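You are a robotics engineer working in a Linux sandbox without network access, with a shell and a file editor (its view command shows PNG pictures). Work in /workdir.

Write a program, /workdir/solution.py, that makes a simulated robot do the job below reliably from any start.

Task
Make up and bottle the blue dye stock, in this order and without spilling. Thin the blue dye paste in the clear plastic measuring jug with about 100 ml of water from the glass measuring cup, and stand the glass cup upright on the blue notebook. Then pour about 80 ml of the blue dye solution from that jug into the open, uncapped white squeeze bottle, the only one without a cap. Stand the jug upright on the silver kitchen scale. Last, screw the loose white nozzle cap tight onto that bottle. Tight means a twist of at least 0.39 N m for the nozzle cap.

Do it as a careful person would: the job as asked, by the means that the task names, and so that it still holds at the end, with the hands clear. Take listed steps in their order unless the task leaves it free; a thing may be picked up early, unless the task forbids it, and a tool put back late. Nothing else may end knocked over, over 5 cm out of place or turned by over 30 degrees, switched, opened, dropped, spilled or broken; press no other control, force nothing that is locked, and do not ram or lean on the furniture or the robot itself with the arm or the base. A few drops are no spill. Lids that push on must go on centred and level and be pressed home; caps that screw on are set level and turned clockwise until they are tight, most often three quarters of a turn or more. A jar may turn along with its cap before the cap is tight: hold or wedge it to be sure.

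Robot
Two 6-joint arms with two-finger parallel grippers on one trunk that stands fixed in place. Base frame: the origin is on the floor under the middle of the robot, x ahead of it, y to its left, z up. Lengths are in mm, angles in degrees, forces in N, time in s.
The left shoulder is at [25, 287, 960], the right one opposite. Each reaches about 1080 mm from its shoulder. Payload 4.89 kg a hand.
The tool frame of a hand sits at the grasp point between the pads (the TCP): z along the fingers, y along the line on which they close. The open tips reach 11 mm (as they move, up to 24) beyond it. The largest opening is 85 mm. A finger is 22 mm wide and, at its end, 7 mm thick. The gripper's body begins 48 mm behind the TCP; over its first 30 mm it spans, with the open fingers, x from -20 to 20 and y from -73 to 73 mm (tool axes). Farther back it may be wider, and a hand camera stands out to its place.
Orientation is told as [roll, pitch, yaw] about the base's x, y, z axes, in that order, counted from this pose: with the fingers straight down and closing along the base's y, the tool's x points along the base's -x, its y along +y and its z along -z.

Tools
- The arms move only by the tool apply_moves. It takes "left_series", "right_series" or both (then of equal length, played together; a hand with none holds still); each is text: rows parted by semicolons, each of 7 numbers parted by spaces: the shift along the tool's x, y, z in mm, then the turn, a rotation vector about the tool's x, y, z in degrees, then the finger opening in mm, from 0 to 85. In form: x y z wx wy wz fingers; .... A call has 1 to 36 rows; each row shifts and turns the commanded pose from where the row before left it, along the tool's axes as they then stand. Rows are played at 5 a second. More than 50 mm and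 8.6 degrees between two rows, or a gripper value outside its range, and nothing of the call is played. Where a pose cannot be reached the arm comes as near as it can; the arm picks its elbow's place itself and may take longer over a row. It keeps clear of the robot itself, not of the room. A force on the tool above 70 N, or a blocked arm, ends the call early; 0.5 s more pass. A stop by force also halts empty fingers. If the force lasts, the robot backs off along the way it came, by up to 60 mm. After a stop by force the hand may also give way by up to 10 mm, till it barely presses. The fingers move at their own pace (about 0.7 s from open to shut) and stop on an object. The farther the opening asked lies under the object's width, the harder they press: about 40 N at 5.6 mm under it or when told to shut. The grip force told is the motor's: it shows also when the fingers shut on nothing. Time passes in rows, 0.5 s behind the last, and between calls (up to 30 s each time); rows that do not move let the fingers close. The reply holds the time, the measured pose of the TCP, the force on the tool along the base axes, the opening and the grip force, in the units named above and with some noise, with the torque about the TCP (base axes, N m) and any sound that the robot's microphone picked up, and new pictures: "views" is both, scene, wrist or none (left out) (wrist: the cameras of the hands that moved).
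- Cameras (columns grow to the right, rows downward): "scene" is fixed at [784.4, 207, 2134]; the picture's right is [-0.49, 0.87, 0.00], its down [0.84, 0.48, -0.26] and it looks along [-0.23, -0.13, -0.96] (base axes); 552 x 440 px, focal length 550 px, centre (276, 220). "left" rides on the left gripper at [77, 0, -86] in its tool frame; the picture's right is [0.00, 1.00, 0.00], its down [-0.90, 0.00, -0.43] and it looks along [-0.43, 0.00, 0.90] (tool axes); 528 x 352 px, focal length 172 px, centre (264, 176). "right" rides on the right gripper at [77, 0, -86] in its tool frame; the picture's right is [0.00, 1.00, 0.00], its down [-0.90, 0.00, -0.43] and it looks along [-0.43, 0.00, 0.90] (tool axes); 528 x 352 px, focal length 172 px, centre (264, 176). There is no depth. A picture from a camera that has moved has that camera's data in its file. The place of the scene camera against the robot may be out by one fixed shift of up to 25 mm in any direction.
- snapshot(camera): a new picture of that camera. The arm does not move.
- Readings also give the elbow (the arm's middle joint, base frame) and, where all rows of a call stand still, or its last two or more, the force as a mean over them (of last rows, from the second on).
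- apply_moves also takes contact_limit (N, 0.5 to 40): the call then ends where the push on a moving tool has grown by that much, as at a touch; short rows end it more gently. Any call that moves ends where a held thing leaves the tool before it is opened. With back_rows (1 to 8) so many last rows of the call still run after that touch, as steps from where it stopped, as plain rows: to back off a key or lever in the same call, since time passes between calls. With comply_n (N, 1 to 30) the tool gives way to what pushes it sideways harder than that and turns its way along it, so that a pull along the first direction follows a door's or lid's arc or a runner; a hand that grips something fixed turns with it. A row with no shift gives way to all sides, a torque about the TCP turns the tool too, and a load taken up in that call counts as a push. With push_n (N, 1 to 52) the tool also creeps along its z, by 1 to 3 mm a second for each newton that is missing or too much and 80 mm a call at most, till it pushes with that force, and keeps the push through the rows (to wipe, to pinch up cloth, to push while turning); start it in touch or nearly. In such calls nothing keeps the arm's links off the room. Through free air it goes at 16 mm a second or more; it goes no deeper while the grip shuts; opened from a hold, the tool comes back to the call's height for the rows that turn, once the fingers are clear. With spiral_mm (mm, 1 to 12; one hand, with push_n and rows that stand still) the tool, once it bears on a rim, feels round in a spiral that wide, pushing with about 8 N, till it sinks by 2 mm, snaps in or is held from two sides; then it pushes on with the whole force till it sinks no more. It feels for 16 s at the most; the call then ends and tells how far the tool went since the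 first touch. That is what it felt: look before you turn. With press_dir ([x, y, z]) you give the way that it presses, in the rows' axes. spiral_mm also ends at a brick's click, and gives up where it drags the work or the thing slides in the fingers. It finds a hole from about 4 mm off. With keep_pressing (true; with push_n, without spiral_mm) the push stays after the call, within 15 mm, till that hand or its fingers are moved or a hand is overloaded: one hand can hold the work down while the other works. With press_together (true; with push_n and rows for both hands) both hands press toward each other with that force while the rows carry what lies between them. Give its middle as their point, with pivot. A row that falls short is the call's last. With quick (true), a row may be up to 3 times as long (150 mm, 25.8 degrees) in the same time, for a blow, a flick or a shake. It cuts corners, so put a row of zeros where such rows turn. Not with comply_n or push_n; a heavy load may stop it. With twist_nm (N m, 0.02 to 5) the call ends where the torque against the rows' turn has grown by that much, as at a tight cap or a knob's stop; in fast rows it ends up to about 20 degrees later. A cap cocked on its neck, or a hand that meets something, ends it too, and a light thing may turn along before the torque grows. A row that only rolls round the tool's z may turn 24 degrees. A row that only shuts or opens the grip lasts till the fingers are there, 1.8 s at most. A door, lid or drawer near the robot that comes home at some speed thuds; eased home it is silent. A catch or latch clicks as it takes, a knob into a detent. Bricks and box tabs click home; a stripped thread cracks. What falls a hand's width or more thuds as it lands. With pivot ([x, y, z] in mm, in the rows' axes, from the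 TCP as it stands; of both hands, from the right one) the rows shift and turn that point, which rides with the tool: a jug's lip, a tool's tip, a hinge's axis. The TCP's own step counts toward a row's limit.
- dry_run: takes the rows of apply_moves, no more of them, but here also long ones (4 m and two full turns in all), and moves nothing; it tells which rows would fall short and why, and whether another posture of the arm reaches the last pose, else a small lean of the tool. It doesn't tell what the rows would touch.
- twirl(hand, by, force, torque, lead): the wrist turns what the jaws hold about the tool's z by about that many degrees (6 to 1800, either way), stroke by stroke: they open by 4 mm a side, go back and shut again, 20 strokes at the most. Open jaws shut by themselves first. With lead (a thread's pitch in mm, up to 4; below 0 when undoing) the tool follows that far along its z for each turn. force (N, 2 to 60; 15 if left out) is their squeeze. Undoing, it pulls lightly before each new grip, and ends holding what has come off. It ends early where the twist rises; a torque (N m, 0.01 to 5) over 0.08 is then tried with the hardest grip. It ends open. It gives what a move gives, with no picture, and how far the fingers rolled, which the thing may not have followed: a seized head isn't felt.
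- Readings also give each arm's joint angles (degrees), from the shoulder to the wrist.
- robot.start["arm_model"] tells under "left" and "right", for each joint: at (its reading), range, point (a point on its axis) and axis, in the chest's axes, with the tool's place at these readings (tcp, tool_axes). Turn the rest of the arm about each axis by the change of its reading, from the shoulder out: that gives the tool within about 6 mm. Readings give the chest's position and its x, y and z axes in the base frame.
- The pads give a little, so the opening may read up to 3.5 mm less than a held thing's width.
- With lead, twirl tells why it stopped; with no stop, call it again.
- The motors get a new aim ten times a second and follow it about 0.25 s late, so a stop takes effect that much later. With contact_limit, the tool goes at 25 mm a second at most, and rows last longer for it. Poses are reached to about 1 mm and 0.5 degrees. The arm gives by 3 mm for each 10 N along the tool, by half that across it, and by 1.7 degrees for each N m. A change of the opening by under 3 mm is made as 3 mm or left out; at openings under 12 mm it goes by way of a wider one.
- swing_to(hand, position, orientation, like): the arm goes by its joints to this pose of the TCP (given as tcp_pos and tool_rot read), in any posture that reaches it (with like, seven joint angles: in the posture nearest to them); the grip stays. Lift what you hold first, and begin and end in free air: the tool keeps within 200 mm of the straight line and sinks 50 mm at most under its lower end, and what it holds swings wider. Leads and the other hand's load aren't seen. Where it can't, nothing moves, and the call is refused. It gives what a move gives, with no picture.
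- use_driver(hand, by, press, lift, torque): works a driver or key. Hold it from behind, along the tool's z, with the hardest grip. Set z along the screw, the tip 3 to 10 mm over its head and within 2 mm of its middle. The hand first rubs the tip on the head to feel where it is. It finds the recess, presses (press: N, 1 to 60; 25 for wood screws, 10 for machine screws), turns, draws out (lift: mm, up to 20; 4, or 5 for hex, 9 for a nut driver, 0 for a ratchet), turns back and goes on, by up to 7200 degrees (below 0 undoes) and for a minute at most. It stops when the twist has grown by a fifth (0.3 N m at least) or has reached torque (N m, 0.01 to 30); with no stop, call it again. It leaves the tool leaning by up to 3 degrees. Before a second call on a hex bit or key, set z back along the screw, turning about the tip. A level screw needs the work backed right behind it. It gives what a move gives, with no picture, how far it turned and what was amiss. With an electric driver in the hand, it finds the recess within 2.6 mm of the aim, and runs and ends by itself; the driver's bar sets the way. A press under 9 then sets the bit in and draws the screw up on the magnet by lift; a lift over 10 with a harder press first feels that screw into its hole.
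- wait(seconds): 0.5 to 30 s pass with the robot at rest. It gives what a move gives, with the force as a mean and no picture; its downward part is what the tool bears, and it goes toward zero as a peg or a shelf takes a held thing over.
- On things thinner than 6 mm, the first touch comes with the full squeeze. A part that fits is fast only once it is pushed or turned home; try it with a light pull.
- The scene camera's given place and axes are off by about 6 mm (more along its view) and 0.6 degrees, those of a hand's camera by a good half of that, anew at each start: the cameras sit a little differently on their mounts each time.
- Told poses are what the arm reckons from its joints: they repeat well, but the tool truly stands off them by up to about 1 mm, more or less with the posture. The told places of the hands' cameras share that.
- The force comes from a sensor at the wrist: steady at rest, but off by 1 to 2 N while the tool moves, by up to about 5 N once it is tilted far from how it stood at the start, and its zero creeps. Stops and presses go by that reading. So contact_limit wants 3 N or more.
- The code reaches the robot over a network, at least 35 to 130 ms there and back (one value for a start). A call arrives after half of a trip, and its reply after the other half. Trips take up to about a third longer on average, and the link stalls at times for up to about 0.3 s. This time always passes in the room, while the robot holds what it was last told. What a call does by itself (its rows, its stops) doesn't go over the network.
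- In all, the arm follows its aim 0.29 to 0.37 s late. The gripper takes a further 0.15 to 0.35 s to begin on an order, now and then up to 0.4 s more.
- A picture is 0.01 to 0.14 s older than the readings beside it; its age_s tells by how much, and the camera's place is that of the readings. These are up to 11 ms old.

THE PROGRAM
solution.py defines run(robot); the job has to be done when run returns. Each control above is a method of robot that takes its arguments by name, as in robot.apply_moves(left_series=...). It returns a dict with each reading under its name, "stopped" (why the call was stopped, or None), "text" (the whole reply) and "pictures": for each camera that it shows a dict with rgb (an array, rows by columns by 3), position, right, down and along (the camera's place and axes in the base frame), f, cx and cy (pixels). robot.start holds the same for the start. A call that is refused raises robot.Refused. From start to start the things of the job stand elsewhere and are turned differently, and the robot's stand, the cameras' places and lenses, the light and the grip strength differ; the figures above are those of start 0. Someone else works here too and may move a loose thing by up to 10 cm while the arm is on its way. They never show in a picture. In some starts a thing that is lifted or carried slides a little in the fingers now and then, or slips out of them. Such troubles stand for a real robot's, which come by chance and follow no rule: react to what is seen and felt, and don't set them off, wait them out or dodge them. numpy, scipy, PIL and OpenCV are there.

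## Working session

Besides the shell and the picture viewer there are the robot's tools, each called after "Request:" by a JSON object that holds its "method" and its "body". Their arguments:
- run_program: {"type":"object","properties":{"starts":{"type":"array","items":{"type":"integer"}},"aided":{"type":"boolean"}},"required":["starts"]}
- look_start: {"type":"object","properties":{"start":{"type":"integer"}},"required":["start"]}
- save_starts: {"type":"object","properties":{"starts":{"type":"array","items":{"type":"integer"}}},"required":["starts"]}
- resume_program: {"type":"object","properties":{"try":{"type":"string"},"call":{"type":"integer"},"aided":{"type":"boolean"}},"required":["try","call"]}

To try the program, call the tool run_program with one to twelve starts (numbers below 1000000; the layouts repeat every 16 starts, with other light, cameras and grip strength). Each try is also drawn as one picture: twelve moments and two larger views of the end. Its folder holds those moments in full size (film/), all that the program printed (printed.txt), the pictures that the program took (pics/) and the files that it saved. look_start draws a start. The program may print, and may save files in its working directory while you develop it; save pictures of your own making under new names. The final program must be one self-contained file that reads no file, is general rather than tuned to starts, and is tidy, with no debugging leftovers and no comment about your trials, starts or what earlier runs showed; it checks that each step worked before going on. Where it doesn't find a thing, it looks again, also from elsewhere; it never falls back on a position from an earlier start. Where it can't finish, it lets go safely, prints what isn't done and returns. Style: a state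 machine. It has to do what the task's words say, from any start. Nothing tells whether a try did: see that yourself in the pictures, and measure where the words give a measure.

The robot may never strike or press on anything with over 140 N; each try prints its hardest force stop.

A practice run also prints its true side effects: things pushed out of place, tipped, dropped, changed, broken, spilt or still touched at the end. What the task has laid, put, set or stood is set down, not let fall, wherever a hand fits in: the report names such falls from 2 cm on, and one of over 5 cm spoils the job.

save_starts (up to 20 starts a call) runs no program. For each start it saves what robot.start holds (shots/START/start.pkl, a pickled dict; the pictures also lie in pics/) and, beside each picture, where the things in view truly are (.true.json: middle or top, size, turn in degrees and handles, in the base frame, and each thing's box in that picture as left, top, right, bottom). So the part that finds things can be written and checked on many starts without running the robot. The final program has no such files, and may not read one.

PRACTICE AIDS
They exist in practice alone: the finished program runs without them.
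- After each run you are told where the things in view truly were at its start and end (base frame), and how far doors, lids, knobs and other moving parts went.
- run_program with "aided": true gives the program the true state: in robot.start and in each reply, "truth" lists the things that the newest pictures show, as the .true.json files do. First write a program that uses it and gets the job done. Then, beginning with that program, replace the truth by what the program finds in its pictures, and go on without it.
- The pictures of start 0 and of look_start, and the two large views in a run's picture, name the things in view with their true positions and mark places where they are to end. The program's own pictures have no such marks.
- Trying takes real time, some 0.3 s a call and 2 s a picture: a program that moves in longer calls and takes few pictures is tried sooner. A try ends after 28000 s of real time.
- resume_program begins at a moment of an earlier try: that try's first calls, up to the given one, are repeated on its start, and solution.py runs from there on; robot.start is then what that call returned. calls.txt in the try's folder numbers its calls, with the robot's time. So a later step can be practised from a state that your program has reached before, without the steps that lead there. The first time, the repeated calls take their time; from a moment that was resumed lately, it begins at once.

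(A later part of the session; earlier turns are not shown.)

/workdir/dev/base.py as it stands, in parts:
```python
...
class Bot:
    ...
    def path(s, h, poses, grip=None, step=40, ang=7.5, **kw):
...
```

```bash
cd /workdir && cat build.sh dev/logger.py dev/aided.py dev/fake.py dev/d.py; ls dev runs
```

```text
#!/bin/sh
# usage: build.sh [overlay...]
cd /workdir; f="src/a_core.py src/b_vision.py src/c_task.py"
for o in "$@"; do f="$f dev/$o.py"; done
cat $f > solution.py; python3 -m py_compile solution.py && wc -l solution.py; rm -rf __pycache__


# ---- dev overlay: logging
import pickle, sys, time, traceback
_LOG = open('log.txt', 'w')
def log(*a):
    print(*[np.round(x, 1) if isinstance(x, (np.ndarray, float)) else x for x in a], file=_LOG, flush=True)
class _Truth:
    NAMES = {'glass measuring cup': 'cup', 'plastic measuring jug': 'jug', 'notebook': 'notebook', 'kitchen scale pan': 'scale'}
    def __init__(s): s.seen = {}; s.fresh = set()
    def update(s, things, clock):
        s.fresh = set()
        for t in things:
            n = s.NAMES.get(t['name'])
            if t['name'] in ('squeeze bottle', 'nozzle cap'):
                n = 'bottle' if t['name'] == 'squeeze bottle' else 'cap'
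                if 'jug' not in s.seen: continue
                if not hasattr(s, 'off'): s.off = np.array(s.seen['jug']['centre'][:2]) - (565, -61)
                if min(norm(t['centre'][:2] - s.off - p) for p in ((902, -31), (917, 86), (907, 269), (964, 171), (978, 62))) < 12 or t['centre'][0] - s.off[0] > 930: continue
            if n and n not in s.fresh:
                s.seen[n] = t; s.fresh.add(n)
    def pose(s, n):
        t = s.seen[n]
        if n == 'scale': return standing(*t['top'][:2], t['yaw'] + 90)
        d = {'cup': 13.5, 'jug': 17.5}.get(n, 0) * heading(t['yaw'])
        return standing(t['centre'][0] + d[0], t['centre'][1] + d[1], t['yaw'], t['foot_top_z'][0])
TRUTH = _Truth()
_call, _picture, _init, _plan = Cell.call, Cell.picture, Cell.__init__, Arm.plan
_N = Counter()
def _state():
    f = sys._getframe(); names = []
    while f.f_code.co_name != 'run': names.append(f.f_code.co_name); f = f.f_back
    return [n for n in names if not n.startswith('_') and n not in ('picture', 'call')][::-1]
def _init2(self, robot):
    if 'left_tcp_pos' not in robot.start or 'pictures' not in robot.start or len(robot.start['pictures']) < 3: log('odd start', list(robot.start))
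    _init(self, robot); TRUTH.update(robot.start.get('truth', []), 0)
_LAST = {}
def _watch(self):
    held = {a.load.name: a for a in self.arms.values() if a.load}
    for n in TRUTH.fresh:
        t = TRUTH.seen[n]
        if n in held:
            a = held[n]; h = a.held_pose
            c = place(h, {'cup': (-13.5, 0, 43), 'jug': (-17.5, 0, 56), 'cap': (0, 0, 17), 'bottle': (0, 0, 81)}[n])
            v = np.r_[(t['centre'] - c) @ h[:3, :3], t['tilt'] - tilt_of(h)]; k = n + ' held'
            if norm(v - _LAST.get(k, 0)) > 2.5:
                log('  HELD call', _N['call'], n, 'err', v, 'tilt', tilt_of(h), 'z', h[2, 3], 'w', a.opening, 'F', a.reading('wrist_force'), list(a.reading('wrist_torque'))); _LAST[k] = v
            _LAST.pop(n, None)
        else:
            v = np.r_[t.get('centre', t.get('top')), t.get('tilt', 0)]; _LAST.pop(n + ' held', None)
            if n in _LAST and norm(v - _LAST[n]) > 2.5: log('  MOVED call', _N['call'], '/'.join(_state()), n, _LAST[n], '->', v, t['yaw'])
            if n not in _LAST or norm(v - _LAST[n]) > 2.5: _LAST[n] = v
def _call2(self, method, **kw):
    r = _call(self, method, **kw); _N['call'] += 1
    if 'truth' in r: TRUTH.update(r['truth'], 0); _watch(self)
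    st = _state()
    if st[0] != _N['state']: _N['state'] = st[0]; log('==', st[0], 'call', _N['call'], 't', self.readings['clock'], 'cpu', time.process_time())
    sound = [l for l in r['text'].split('\n') if 'sound' in l.lower()]
    if r['stopped'] or sound: log('  call', _N['call'], '/'.join(st), (r['stopped'] or '')[:110], sound, *[self.arms[h].pose[:3, 3] for h in HANDS])
    if method == 'twirl': log('  twirl', r.get('fingers rolled'), r.get('strokes'), *[self.arms[h].pose[:3, 3] for h in HANDS])
    if 'grip' in st and max(self.readings[h + '_finger_force'] for h in HANDS) > 5: log('  grip', *[(self.readings[h + '_grip_width'], self.readings[h + '_finger_force']) for h in HANDS])
    return r
def _picture2(self, arm=None):
    p = _picture(self, arm); _N['pic'] += 1; cam = arm.hand if arm else 'scene'
    shot = dict(self.readings['pictures'][cam]); name = f"{_N['pic']:03d}_{cam}_{'-'.join(_state())}"
    rec = dict(shot=shot, pose=p.pose, cam=cam, truth={k: dict(v) for k, v in TRUTH.seen.items()}, fresh=set(TRUTH.fresh), all=self.readings.get('truth'),
               things=dict(self.things), tools={h: a.pose for h, a in self.arms.items()}, openings={h: a.opening for h, a in self.arms.items()},
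               loads={h: a.load and (a.load.name, a.load.grasp) for h, a in self.arms.items()}, clock=self.readings['clock'], call=_N['call'])
    pickle.dump(rec, open(name + '.pkl', 'wb'))
    return p
def _plan2(self, goal, *a, **kw):
    t = time.process_time(); r = _plan(self, goal, *a, **kw); t = time.process_time() - t
    if r is None or t > 2: log('  plan', self.hand, goal[:3, 3], 'none' if r is None else len(r), 'cpu', t)
    return r
Cell.call, Cell.picture, Cell.__init__, Arm.plan = _call2, _picture2, _init2, _plan2
_run = run
def run(robot):
    try: _run(robot)
    except Exception: log(traceback.format_exc()); print('CRASH')
    log('end cpu', time.process_time(), 'calls', _N['call'], 'pics', _N['pic'])


# ---- dev overlay: truth in place of vision
def _spot(self, name, picture, reach):
    pose = TRUTH.pose(name)
    if name in ('bottle', 'cap'): pose = standing(*pose[:2, 3], z=pose[2, 3])
    moved, self.things[name] = apart(pose, self.things[name]), pose
    if moved > 2: log('  spot', name, moved)
    return moved
def _survey(self):
    jug = np.array(TRUTH.seen['jug']['centre'][:2]) - (565, -61)
    TRUTH.seen.setdefault('cap', dict(centre=[790 + jug[0], 130 + jug[1], 917], yaw=0, tilt=0, foot_top_z=[900, 934]))
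    for name in POSTS:
        self.things[name] = TRUTH.pose(name)
    for p in ((902, -31), (917, 86), (907, 269), (964, 171), (978, 62)):
        self.others += bottle_posts(standing(*(jug + p)), CAPPED_HEIGHT)
    for p in ((802, 300), (826, 377), (851, 479), (829, 525)):
        self.others.append(post(jug + p, 21, COUNTER + 58))
Cell.spot, Cell.survey = _spot, _survey

def _jobrun(self):
    state, n = self.survey, 0
    while state and n < 5:
        try: state = state()
        except Trouble as trouble:
            n += 1; log('TROUBLE', state.__name__, trouble); arm = self.worker
            name = 'cup' if state.__name__ in ('take_cup', 'pour_water', 'stand_cup') else 'jug' if state.__name__ in ('take_jug', 'pour_dye', 'stand_jug') else 'cap'
            if isinstance(trouble, Dropped) or state.__name__.startswith('take'):
                self.cell.picture(arm); arm.grip(85); arm.move(raised(arm.pose, 40)); self.cell.picture(arm); self.things[name] = TRUTH.pose(name); log('  now', TRUTH.seen[name])
                if TRUTH.seen[name]['tilt'] > 10: return
                state = {'cup': self.plan_water, 'jug': self.take_jug, 'cap': self.take_cap}[name]
            else: return
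Job.run = _jobrun
"""kinematic stand-in for the robot: tests planning only. usage: fake.py starts [seed for moved things]"""
import sys, os, pickle, json, copy, io, contextlib, time
import numpy as np
src=''.join(open('/workdir/'+f).read() for f in ('src/a_core.py','src/b_vision.py','src/c_task.py'))
exec(compile(src,'sol','exec'))
open('/tmp/sol_fake.py','w').write(src)
NAMES={'glass measuring cup':'cup','plastic measuring jug':'jug','notebook':'notebook','kitchen scale pan':'scale','squeeze bottle':'bottle'}
def layout(s):
    T={}
    for t in json.load(open(f'/workdir/shots/{s}/pics/000_scene.true.json'))['things']:
        n=NAMES.get(t['name'])
        if not n: continue
        if n=='scale': T[n]=standing(*t['top'][:2],0)
        else: T[n]=standing(*(np.array(t['centre'][:2])+{'cup':13.5,'jug':17.5}.get(n,0)*heading(t['yaw'])[:2]),t['yaw'])
        if n=='jug': off=np.array(t['centre'][:2])-(565,-61)
    T['cap']=standing(*(off+(790,130))); O=[]
    for p in ((902,-31),(917,86),(907,269),(964,171),(978,62)): O+=bottle_posts(standing(*(off+p)),CAPPED_HEIGHT)
    for p in ((802,300),(826,377),(851,479),(829,525)): O.append(post(off+p,21,COUNTER+58))
    return T,O,off
def disturb(T,O,off,rng):
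    R={'cup':50,'jug':58,'bottle':28,'cap':21,'notebook':105,'scale':110}
    n=rng.choice(['cup','jug','bottle','cap'])
    for _ in range(500):
        p=shift(*(rng.uniform(40,100)*heading(rng.uniform(0,360))))@T[n]@turn('z',rng.uniform(-30,30))
        if p[0,3]<off[0]+505+40: continue
        if all(apart(p,T[k])>R[n]+R[k] for k in T if k!=n) and all(norm(p[:2,3]-o[:2])>R[n]+o[2]+3 for o in O):
            T[n]=p; return n
class Fake:
    class Refused(Exception): pass
    def __init__(s,start):
        s.start=pickle.load(open(f'/workdir/shots/{start}/start.pkl','rb')); s.r={k:v for k,v in s.start.items() if k!='pictures'}; s.rows=0; s.mingap=(99,None)
    def put(s,h,T):
        s.r[h+'_tcp_pos']=T[:3,3]; s.r[h+'_tool_rot']=Rotation.from_matrix((T@inv(DOWN))[:3,:3]).as_euler('xyz',degrees=True)
        s.r[h+'_joint angles']=np.insert(posture(h,T[None])[0][0],2,0)
    def apply_moves(s,contact_limit=None,**kw):
        h='left' if 'left_series' in kw else 'right'; a=s.cell.arms[h]; T=a.pose; stopped=None
        rows=np.array([r.split() for r in kw[h+'_series'].split(';')],float); assert len(rows)<=36
        for r in rows:
            T=T@nudge(r); s.rows+=1
            if slack(posture(h,T[None])[0])[0]<-3: print('   UNREACHABLE',h,T[:3,3].round(),posture(h,T[None])[0].round())
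            if contact_limit and a.load:
                z=(T@inv(a.load.grasp))[2,3]
                if z<{'cup':913,'jug':918,'cap':1061}[a.load.name]: stopped='touch'; break
        s.put(h,T); o=rows[-1,6]
        s.r[h+'_grip_width']={60:78.5,5:22.8,30:37.7,42:49.7}.get(o,o)
        return dict(s.r,stopped=stopped)
    def snapshot(s,camera): return dict(pictures=s.start['pictures'],stopped=None)
    def wait(s,seconds): return dict(s.r,stopped=None)
    def twirl(s,**kw): return dict(s.r,stopped='the twist at the wrist rose to the torque asked for')
def attempt(start,seed=None,verbose=False):
    T,O,off=layout(start); moved=disturb(T,O,off,np.random.default_rng(seed*16+start)) if seed is not None else None
    def survey(self): self.things.update(T); self.others+=O
    Cell.survey=survey; Cell.spot=lambda self,name,picture,reach: 0.0
    r=Fake(start); job=Job(r); r.cell=job.cell; t=time.process_time()
    if os.path.exists('/workdir/dev/fake_hooks.py'): exec(open('/workdir/dev/fake_hooks.py').read(),globals(),dict(job=job,r=r))
    out=io.StringIO()
    with contextlib.redirect_stdout(out): job.run()
    print(start,seed,moved,moved and T[moved][:2,3].round(),'rows',r.rows,'cpu',round(time.process_time()-t,1),out.getvalue().strip()[:600],flush=True)
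if __name__=='__main__':
    for seed in (eval(sys.argv[2]) if len(sys.argv)>2 else [None]):
        for s in eval(sys.argv[1]): attempt(s,seed)
import sys, pickle, glob, os
import numpy as np
np.set_printoptions(precision=1,suppress=True,linewidth=190)
exec(compile(''.join(open('/workdir/src/'+f).read() for f in ('a_core.py','b_vision.py')),'sol','exec'))
def rec(f):
    d=pickle.load(open(f,'rb')); d['pic']=Picture(d['shot'],d['pose']); d['tag']=f.split('/')[-2].replace('_start',':')[1:]+':'+f.split('/')[-1][:3]; return d
def true(d,n):
    t=d['truth'][n]
    if n=='scale': return standing(*t['top'][:2],t['yaw']+90)
    o={'cup':13.5,'jug':17.5}.get(n,0)*heading(t['yaw'])
    return standing(t['centre'][0]+o[0],t['centre'][1]+o[1],t['yaw'],t['foot_top_z'][0])
def flat(p,o,ex,ey,xr,yr,res,img=None):
    xs=np.arange(xr[0],xr[1],res); ys=np.arange(yr[1],yr[0],-res)
    uv=p.project(vec(*o)+xs[None,:,None]*vec(*ex)+ys[:,None,None]*vec(*ey)).astype(np.float32)
    return cv2.remap(np.ascontiguousarray(p.rgb[:,:,::-1]) if img is None else img,uv[...,0],uv[...,1],cv2.INTER_CUBIC).clip(0,255).astype(np.uint8)
def upright(p,o,xr,yr,res,img=None):
    v=o-p.eye; a=math.degrees(math.atan2(v[1],v[0])); return flat(p,o,heading(a-90),(0,0,1),xr,yr,res,img)
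def label(im,t):
    im=np.ascontiguousarray(im if im.ndim==3 else np.dstack([im]*3)); cv2.putText(im,t,(2,11),0,0.38,(0,255,255),1); return im
def tile(ims,cols,out='/workdir/dev/a.png'):
    H=max(i.shape[0] for i in ims);W=max(i.shape[1] for i in ims)
    ims=[cv2.copyMakeBorder(i,0,H-i.shape[0],0,W-i.shape[1],0) for i in ims]
    while len(ims)%cols: ims.append(np.zeros_like(ims[0]))
    cv2.imwrite(out,np.vstack([np.hstack(ims[i:i+cols]) for i in range(0,len(ims),cols)]))
def files(pat): return sorted(f for p in pat.split() for f in glob.glob('/workdir/runs/'+p))
dev:
a.png
aided.py
b.png
ba.py
base.py
cal.pkl
d.py
fake.py
fing.py
fing2.py
fm.npy
kin.py
logger.py
m0.png
m1.png
m2.png
m3.png
mont.py
p1.py
p2.py
p3.py
p4.py
p5.py
show.py
u.py

runs:
002_start0
003_start0
003_start1
003_start2
004_start0
005_start0
006_start0
007_start0
007_start1
007_start10
007_start15
007_start16
007_start7
008_start1
008_start17
008_start23
008_start26
008_start31
008_start32
008_start33
008_start39
008_start42
008_start47
```

View /workdir/start0/pics/000_scene.png

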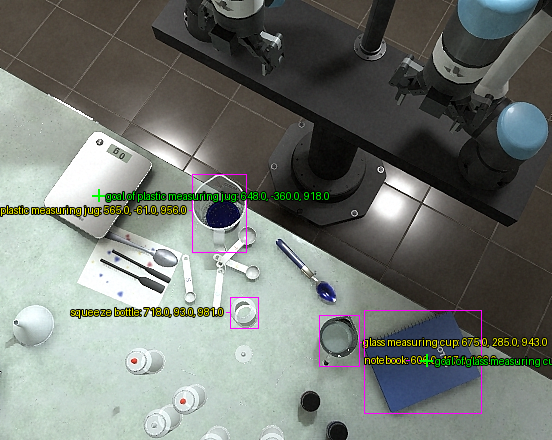

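```bash
cd /workdir; ls runs/008_start17; cat runs/008_start17/log.txt; cat dev/fing2.py
```

```text
001_right_plan_water-inspect.pkl
002_left_plan_water-inspect.pkl
003_left_take_cup-take.pkl
004_left_pour_water.pkl
005_right_pour_water.pkl
006_left_pour_water.pkl
007_right_pour_water.pkl
008_right_pour_water.pkl
009_right_pour_water.pkl
010_right_pour_water.pkl
011_right_pour_water.pkl
012_right_pour_water.pkl
013_right_pour_water.pkl
014_left_pour_water.pkl
015_right_pour_water.pkl
016_left_stand_cup.pkl
017_left_stand_cup.pkl
018_left_plan_dye-inspect.pkl
019_right_take_jug-inspect.pkl
020_right_take_jug-take.pkl
021_right_pour_dye.pkl
022_left_pour_dye.pkl
023_left_pour_dye.pkl
024_right_pour_dye.pkl
025_left_pour_dye.pkl
026_left_pour_dye.pkl
027_left_pour_dye.pkl
028_left_pour_dye.pkl
029_left_pour_dye.pkl
030_left_pour_dye.pkl
031_left_pour_dye.pkl
032_left_pour_dye.pkl
033_left_pour_dye.pkl
034_left_pour_dye.pkl
035_left_pour_dye.pkl
036_left_pour_dye.pkl
037_left_pour_dye.pkl
038_right_pour_dye.pkl
039_left_pour_dye.pkl
040_right_stand_jug.pkl
041_right_stand_jug.pkl
042_scene_stand_jug.pkl
043_left_take_cap-inspect.pkl
044_left_take_cap-take.pkl
045_left_take_cap.pkl
046_left_hold_bottle-inspect.pkl
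047_right_hold_bottle.pkl
048_right_hold_bottle.pkl
049_left_seat_cap.pkl
050_left_seat_cap.pkl
051_left_seat_cap.pkl
052_left_clear_hands.pkl
053_right_clear_hands.pkl
calls.txt
film
film.png
log.txt
pics
printed.txt
solution.py
== plan_water call 1 t 3.2 cpu 0.6
== take_cup call 7 t 26.3 cpu 10.6
  grip (78.5, 40.9) (85.2, 0.1)
== pour_water call 13 t 34.1 cpu 10.7
  HELD call 40 cup err [ 1.3 -1.3 -0.8 -1.9] tilt 6.9 z 1027.6 w 78.5 F [-0.4 -0.8 -3.6] [np.float64(0.13), np.float64(-0.09), np.float64(-0.01)]
== stand_cup call 40 t 85.4 cpu 12.4
  HELD call 41 cup err [ 0.4 -1.  -1.3  2.6] tilt 0.4 z 958.4 w 78.5 F [-0.6 -0.5 -2.9] [np.float64(0.1), np.float64(-0.09), np.float64(-0.01)]
  call 44 stand_cup/set_down/move/follow/play stopped in row 10 (left hand): the force on the tool changed by as much as was asked; the commanded pose now l [] [623.8 472.8 982.9] [ 606.8 -219.5  984.7]
== plan_dye call 48 t 104.0 cpu 12.5
== take_jug call 52 t 119.4 cpu 16.8
  grip (85.2, 0.0) (22.8, 40.4)
== pour_dye call 62 t 131.3 cpu 16.9
  plan right [ 845.6   78.  1164.8] none cpu 0.0
  HELD call 85 jug err [ 2.4 -0.7 -1.9  0.9] tilt 64.1 z 1079.8 w 22.8 F [-2.7  0.1 -2.2] [np.float64(0.0), np.float64(-0.2), np.float64(0.0)]
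== stand_jug call 97 t 185.4 cpu 17.6
  call 100 stand_jug/set_down/move/follow/play stopped in row 11 (right hand): the force on the tool changed by as much as was asked; the commanded pose now  [] [ 737.2  189.6 1056.8] [ 716.3 -450.  1020.1]
== take_cap call 107 t 205.3 cpu 17.8
  grip (37.9, 40.1) (85.2, 0.0)
== hold_bottle call 117 t 228.3 cpu 18.8
  plan right [ 664.9   27.8 1030.9] none cpu 0.0
  plan right [ 674.2   21.2 1030.9] none cpu 0.0
  plan right [ 656.8   35.9 1030.9] none cpu 0.0
  plan right [ 650.2   45.2 1030.9] none cpu 0.0
  grip (37.7, 38.9) (50.4, 39.9)
== seat_cap call 124 t 240.0 cpu 19.6
  call 129 seat_cap/move/follow/play stopped in row 18 (left hand): the force on the tool changed by as much as was asked; the commanded pose now l [] [ 706.3   77.8 1079.5] [707.4  77.9 985.7]
== tighten_cap call 131 t 314.6 cpu 19.8
  call 131 tighten_cap the twist at the wrist rose to the torque asked for [] [ 705.8   76.9 1076.4] [707.6  77.7 985.9]
  twirl 435.0 7 [ 705.8   76.9 1076.4] [707.6  77.7 985.9]
== clear_hands call 132 t 316.5 cpu 19.8
  grip (85.2, 0.1) (49.2, 34.5)
end cpu 19.9 calls 139 pics 53
import sys; sys.path.insert(0,'dev')
from fing import *
a=np.radians(25.47)
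NOM=dict(position=V(77,0,-86),right=V(0,1,0),down=V(-np.cos(a),0,-np.sin(a)),along=V(-np.sin(a),0,np.cos(a)),f=172.2,cx=264.,cy=176.)
def gray(rgb): return gaussian_filter(np.sqrt(rgb.astype(float).mean(2)),0.5)
def fit(rgbs,m,x0=None,ret=False):
    X,T,D,I=edges(m); G=[gray(r) for r in rgbs]; g=np.mean(G,0)
    if x0 is None:
        best=-1e9
        for dx in np.arange(-10,10.1,1.):
          for dy in np.arange(-10,10.1,1.):
            for dz in np.arange(-10,10.1,2.):
                c=dict(NOM); c['position']=NOM['position']+dx*NOM['right']+dy*NOM['down']+dz*NOM['along']
                if best==-1e9: _,n=normals(NOM,X,T,D)
                uv=proj(c,X); A=(uv+1.5*n).round().astype(int);B=(uv-1.5*n).round().astype(int)
                sc=np.clip(g[A[:,1].clip(0,351),A[:,0]]-g[B[:,1].clip(0,351),B[:,0]],-1,4).sum()
                if sc>best: best=sc;x=V(dx,dy,dz,0,0,0)
    else: x=x0
    for r in (3,2,1.5):
        uv,n=normals(corrected(NOM,x),X,T,D); e,w=find(g,uv,n,r); w=np.clip(w/np.median(w),0,1)
        f=lambda x: np.r_[((proj(corrected(NOM,x),X)-e)*n).sum(1)*w/0.4,x[:3]/4,x[3:]/0.25]
        x=least_squares(f,x,loss='soft_l1').x
    return (x,e,n,w,f(x)[:-6]*.4) if ret else x
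if __name__=='__main__':
    cal=pickle.load(open('dev/cal.pkl','rb'))
    m=V(11,-11,42.6,49.5,11,-26,14,-48,8,15.5,2)
    R={k:[load(f)['rgb'] for f in sorted(glob.glob(f'runs/003_start{k[0]}/{k[1]}_*.pkl'))] for k in cal}
    xs={k:fit(R[k],m) for k in cal}
    for it in range(3):
        O={k:fit(R[k],m,xs[k],True) for k in cal}; K=list(cal)
        free=[0,1,2,4,6,7,8,10]
        def mm(v): q=m.copy(); q[free]=v[:len(free)]; return q
        def F(v):
            X=edges(mm(v))[0]; out=[(v[:3]-(11,-11,42.6))/0.3]
            for i,k in enumerate(K):
                x=v[len(free)+6*i:][:6]; _,e,n,w,_=O[k]
                out+=[((proj(corrected(NOM,x),X)-e)*n).sum(1)*w/0.4,(x-cal[k])/V(.2,.4,1.0,.06,.04,.1)]
            return np.concatenate(out)
        v=least_squares(F,np.r_[m[free],np.concatenate([xs[k] for k in K])],loss='soft_l1').x; m=mm(v)
        xs={k:v[len(free)+6*i:][:6] for i,k in enumerate(K)}
    print(m)
    for k in cal:
        x,e,n,w,res=fit(R[k],m,None,True); print(k,'BA',cal[k],'sil',x,'rms',res.std().round(2))
        for P in (V(0,0,0),V(0,0,100),V(0,0,250)):
            print('    err at',P[2],(proj(corrected(NOM,x),P)-proj(corrected(NOM,cal[k]),P))*np.linalg.norm(P-NOM['position'])/172,end='')
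        print()
    np.save('dev/fm.npy',m)
```

View /workdir/dev/a.png

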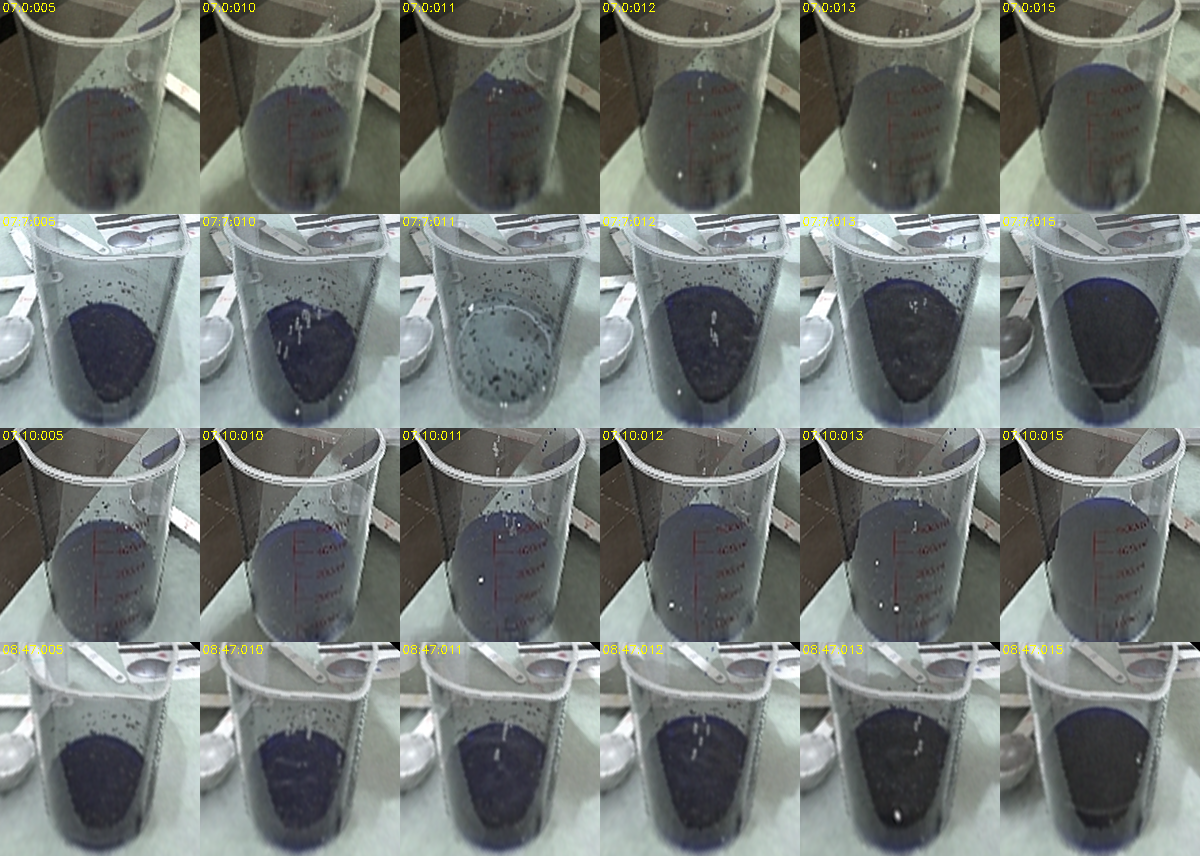

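```bash
cd /workdir && cp src/c_task.py dev/c_task_v1.txt && cat > /tmp/cap.py <<'E'
import sys; sys.path.insert(0,'/workdir/dev')
from d import *
def capacity(bore,taper,floor,height,lip,tilt,head):
    h=np.arange(floor+.5,height,1.0); r=bore+taper*h; t=math.radians(tilt)
    # liquid lies where x*sin t - z*cos t >= lip*sin t - height*cos t - head
    x=np.clip((lip-((height-h)*math.cos(t)+head)/math.sin(t))/r,-1,1)
    return (r**2*(np.arccos(x)-x*np.sqrt(1-x*x))).sum()/1000
for head in (0,2,4):
  for lip in (52,58,62,65):
    print('jug',head,lip,[round(capacity(38.3,.122,2,112,lip,t,head)) for t in (50,55,59,62,65,68,72,78)])
for head in (0,2):
  for lip in (36,40,45):
    print('cup',head,lip,[round(capacity(29,.085,5,86,lip,t,head)) for t in (22,30,37,42,50,57,64,70,78)])
E
python3 /tmp/cap.py; cat /tmp/lv.py | head -40
```

```text
jug 0 52 [284, 222, 175, 142, 112, 85, 53, 16]
jug 0 58 [240, 177, 131, 101, 74, 50, 24, 2]
jug 0 62 [212, 149, 106, 78, 53, 33, 12, 0]
jug 0 65 [191, 131, 89, 63, 40, 22, 6, 0]
jug 2 52 [304, 242, 194, 160, 129, 100, 67, 26]
jug 2 58 [259, 195, 148, 116, 87, 62, 33, 5]
jug 2 62 [230, 166, 120, 90, 64, 42, 18, 0]
jug 2 65 [209, 146, 102, 74, 50, 29, 10, 0]
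jug 4 52 [324, 262, 213, 178, 146, 116, 81, 37]
jug 4 58 [279, 213, 165, 132, 101, 74, 43, 10]
jug 4 62 [249, 183, 136, 104, 76, 52, 25, 2]
jug 4 65 [227, 162, 116, 86, 60, 38, 15, 0]
cup 0 36 [219, 196, 174, 156, 122, 88, 57, 35, 12]
cup 0 40 [212, 187, 163, 143, 106, 71, 42, 22, 4]
cup 0 45 [205, 176, 149, 127, 87, 53, 27, 10, 0]
cup 2 36 [227, 204, 183, 165, 133, 99, 67, 43, 18]
cup 2 40 [221, 196, 172, 152, 117, 81, 50, 28, 7]
cup 2 45 [213, 185, 158, 137, 97, 62, 33, 15, 1]
import sys; sys.path.insert(0,'dev')
from d import *
for r in files('007_start* 008_start*'):
    F=sorted(glob.glob(r+'/*right_pour_water.pkl')); G=sorted(glob.glob(r+'/*left_pour_dye.pkl'))
    if len(G)<5: continue
    o=[jug_content(d['pic'],true(d,'jug')) for d in map(rec,F)]
    print(r[-9:],np.array([h for h,_ in o]),round(min(q for _,q in o),3),np.array([bottle_content(d['pic'],true(d,'bottle')) for d in map(rec,G[6:])]).round())
ims=[]
for r in ('007_start0','007_start7','007_start10','008_start47'):
    F=files(r+'/*right_pour_water.pkl')
    for k in (0,4,5,6,7,8):
        d=rec(F[k]); ims.append(label(upright(d['pic'],true(d,'jug')[:3,3],(-75,75),(-50,110),0.75),d['tag']))
tile(ims,6)
```

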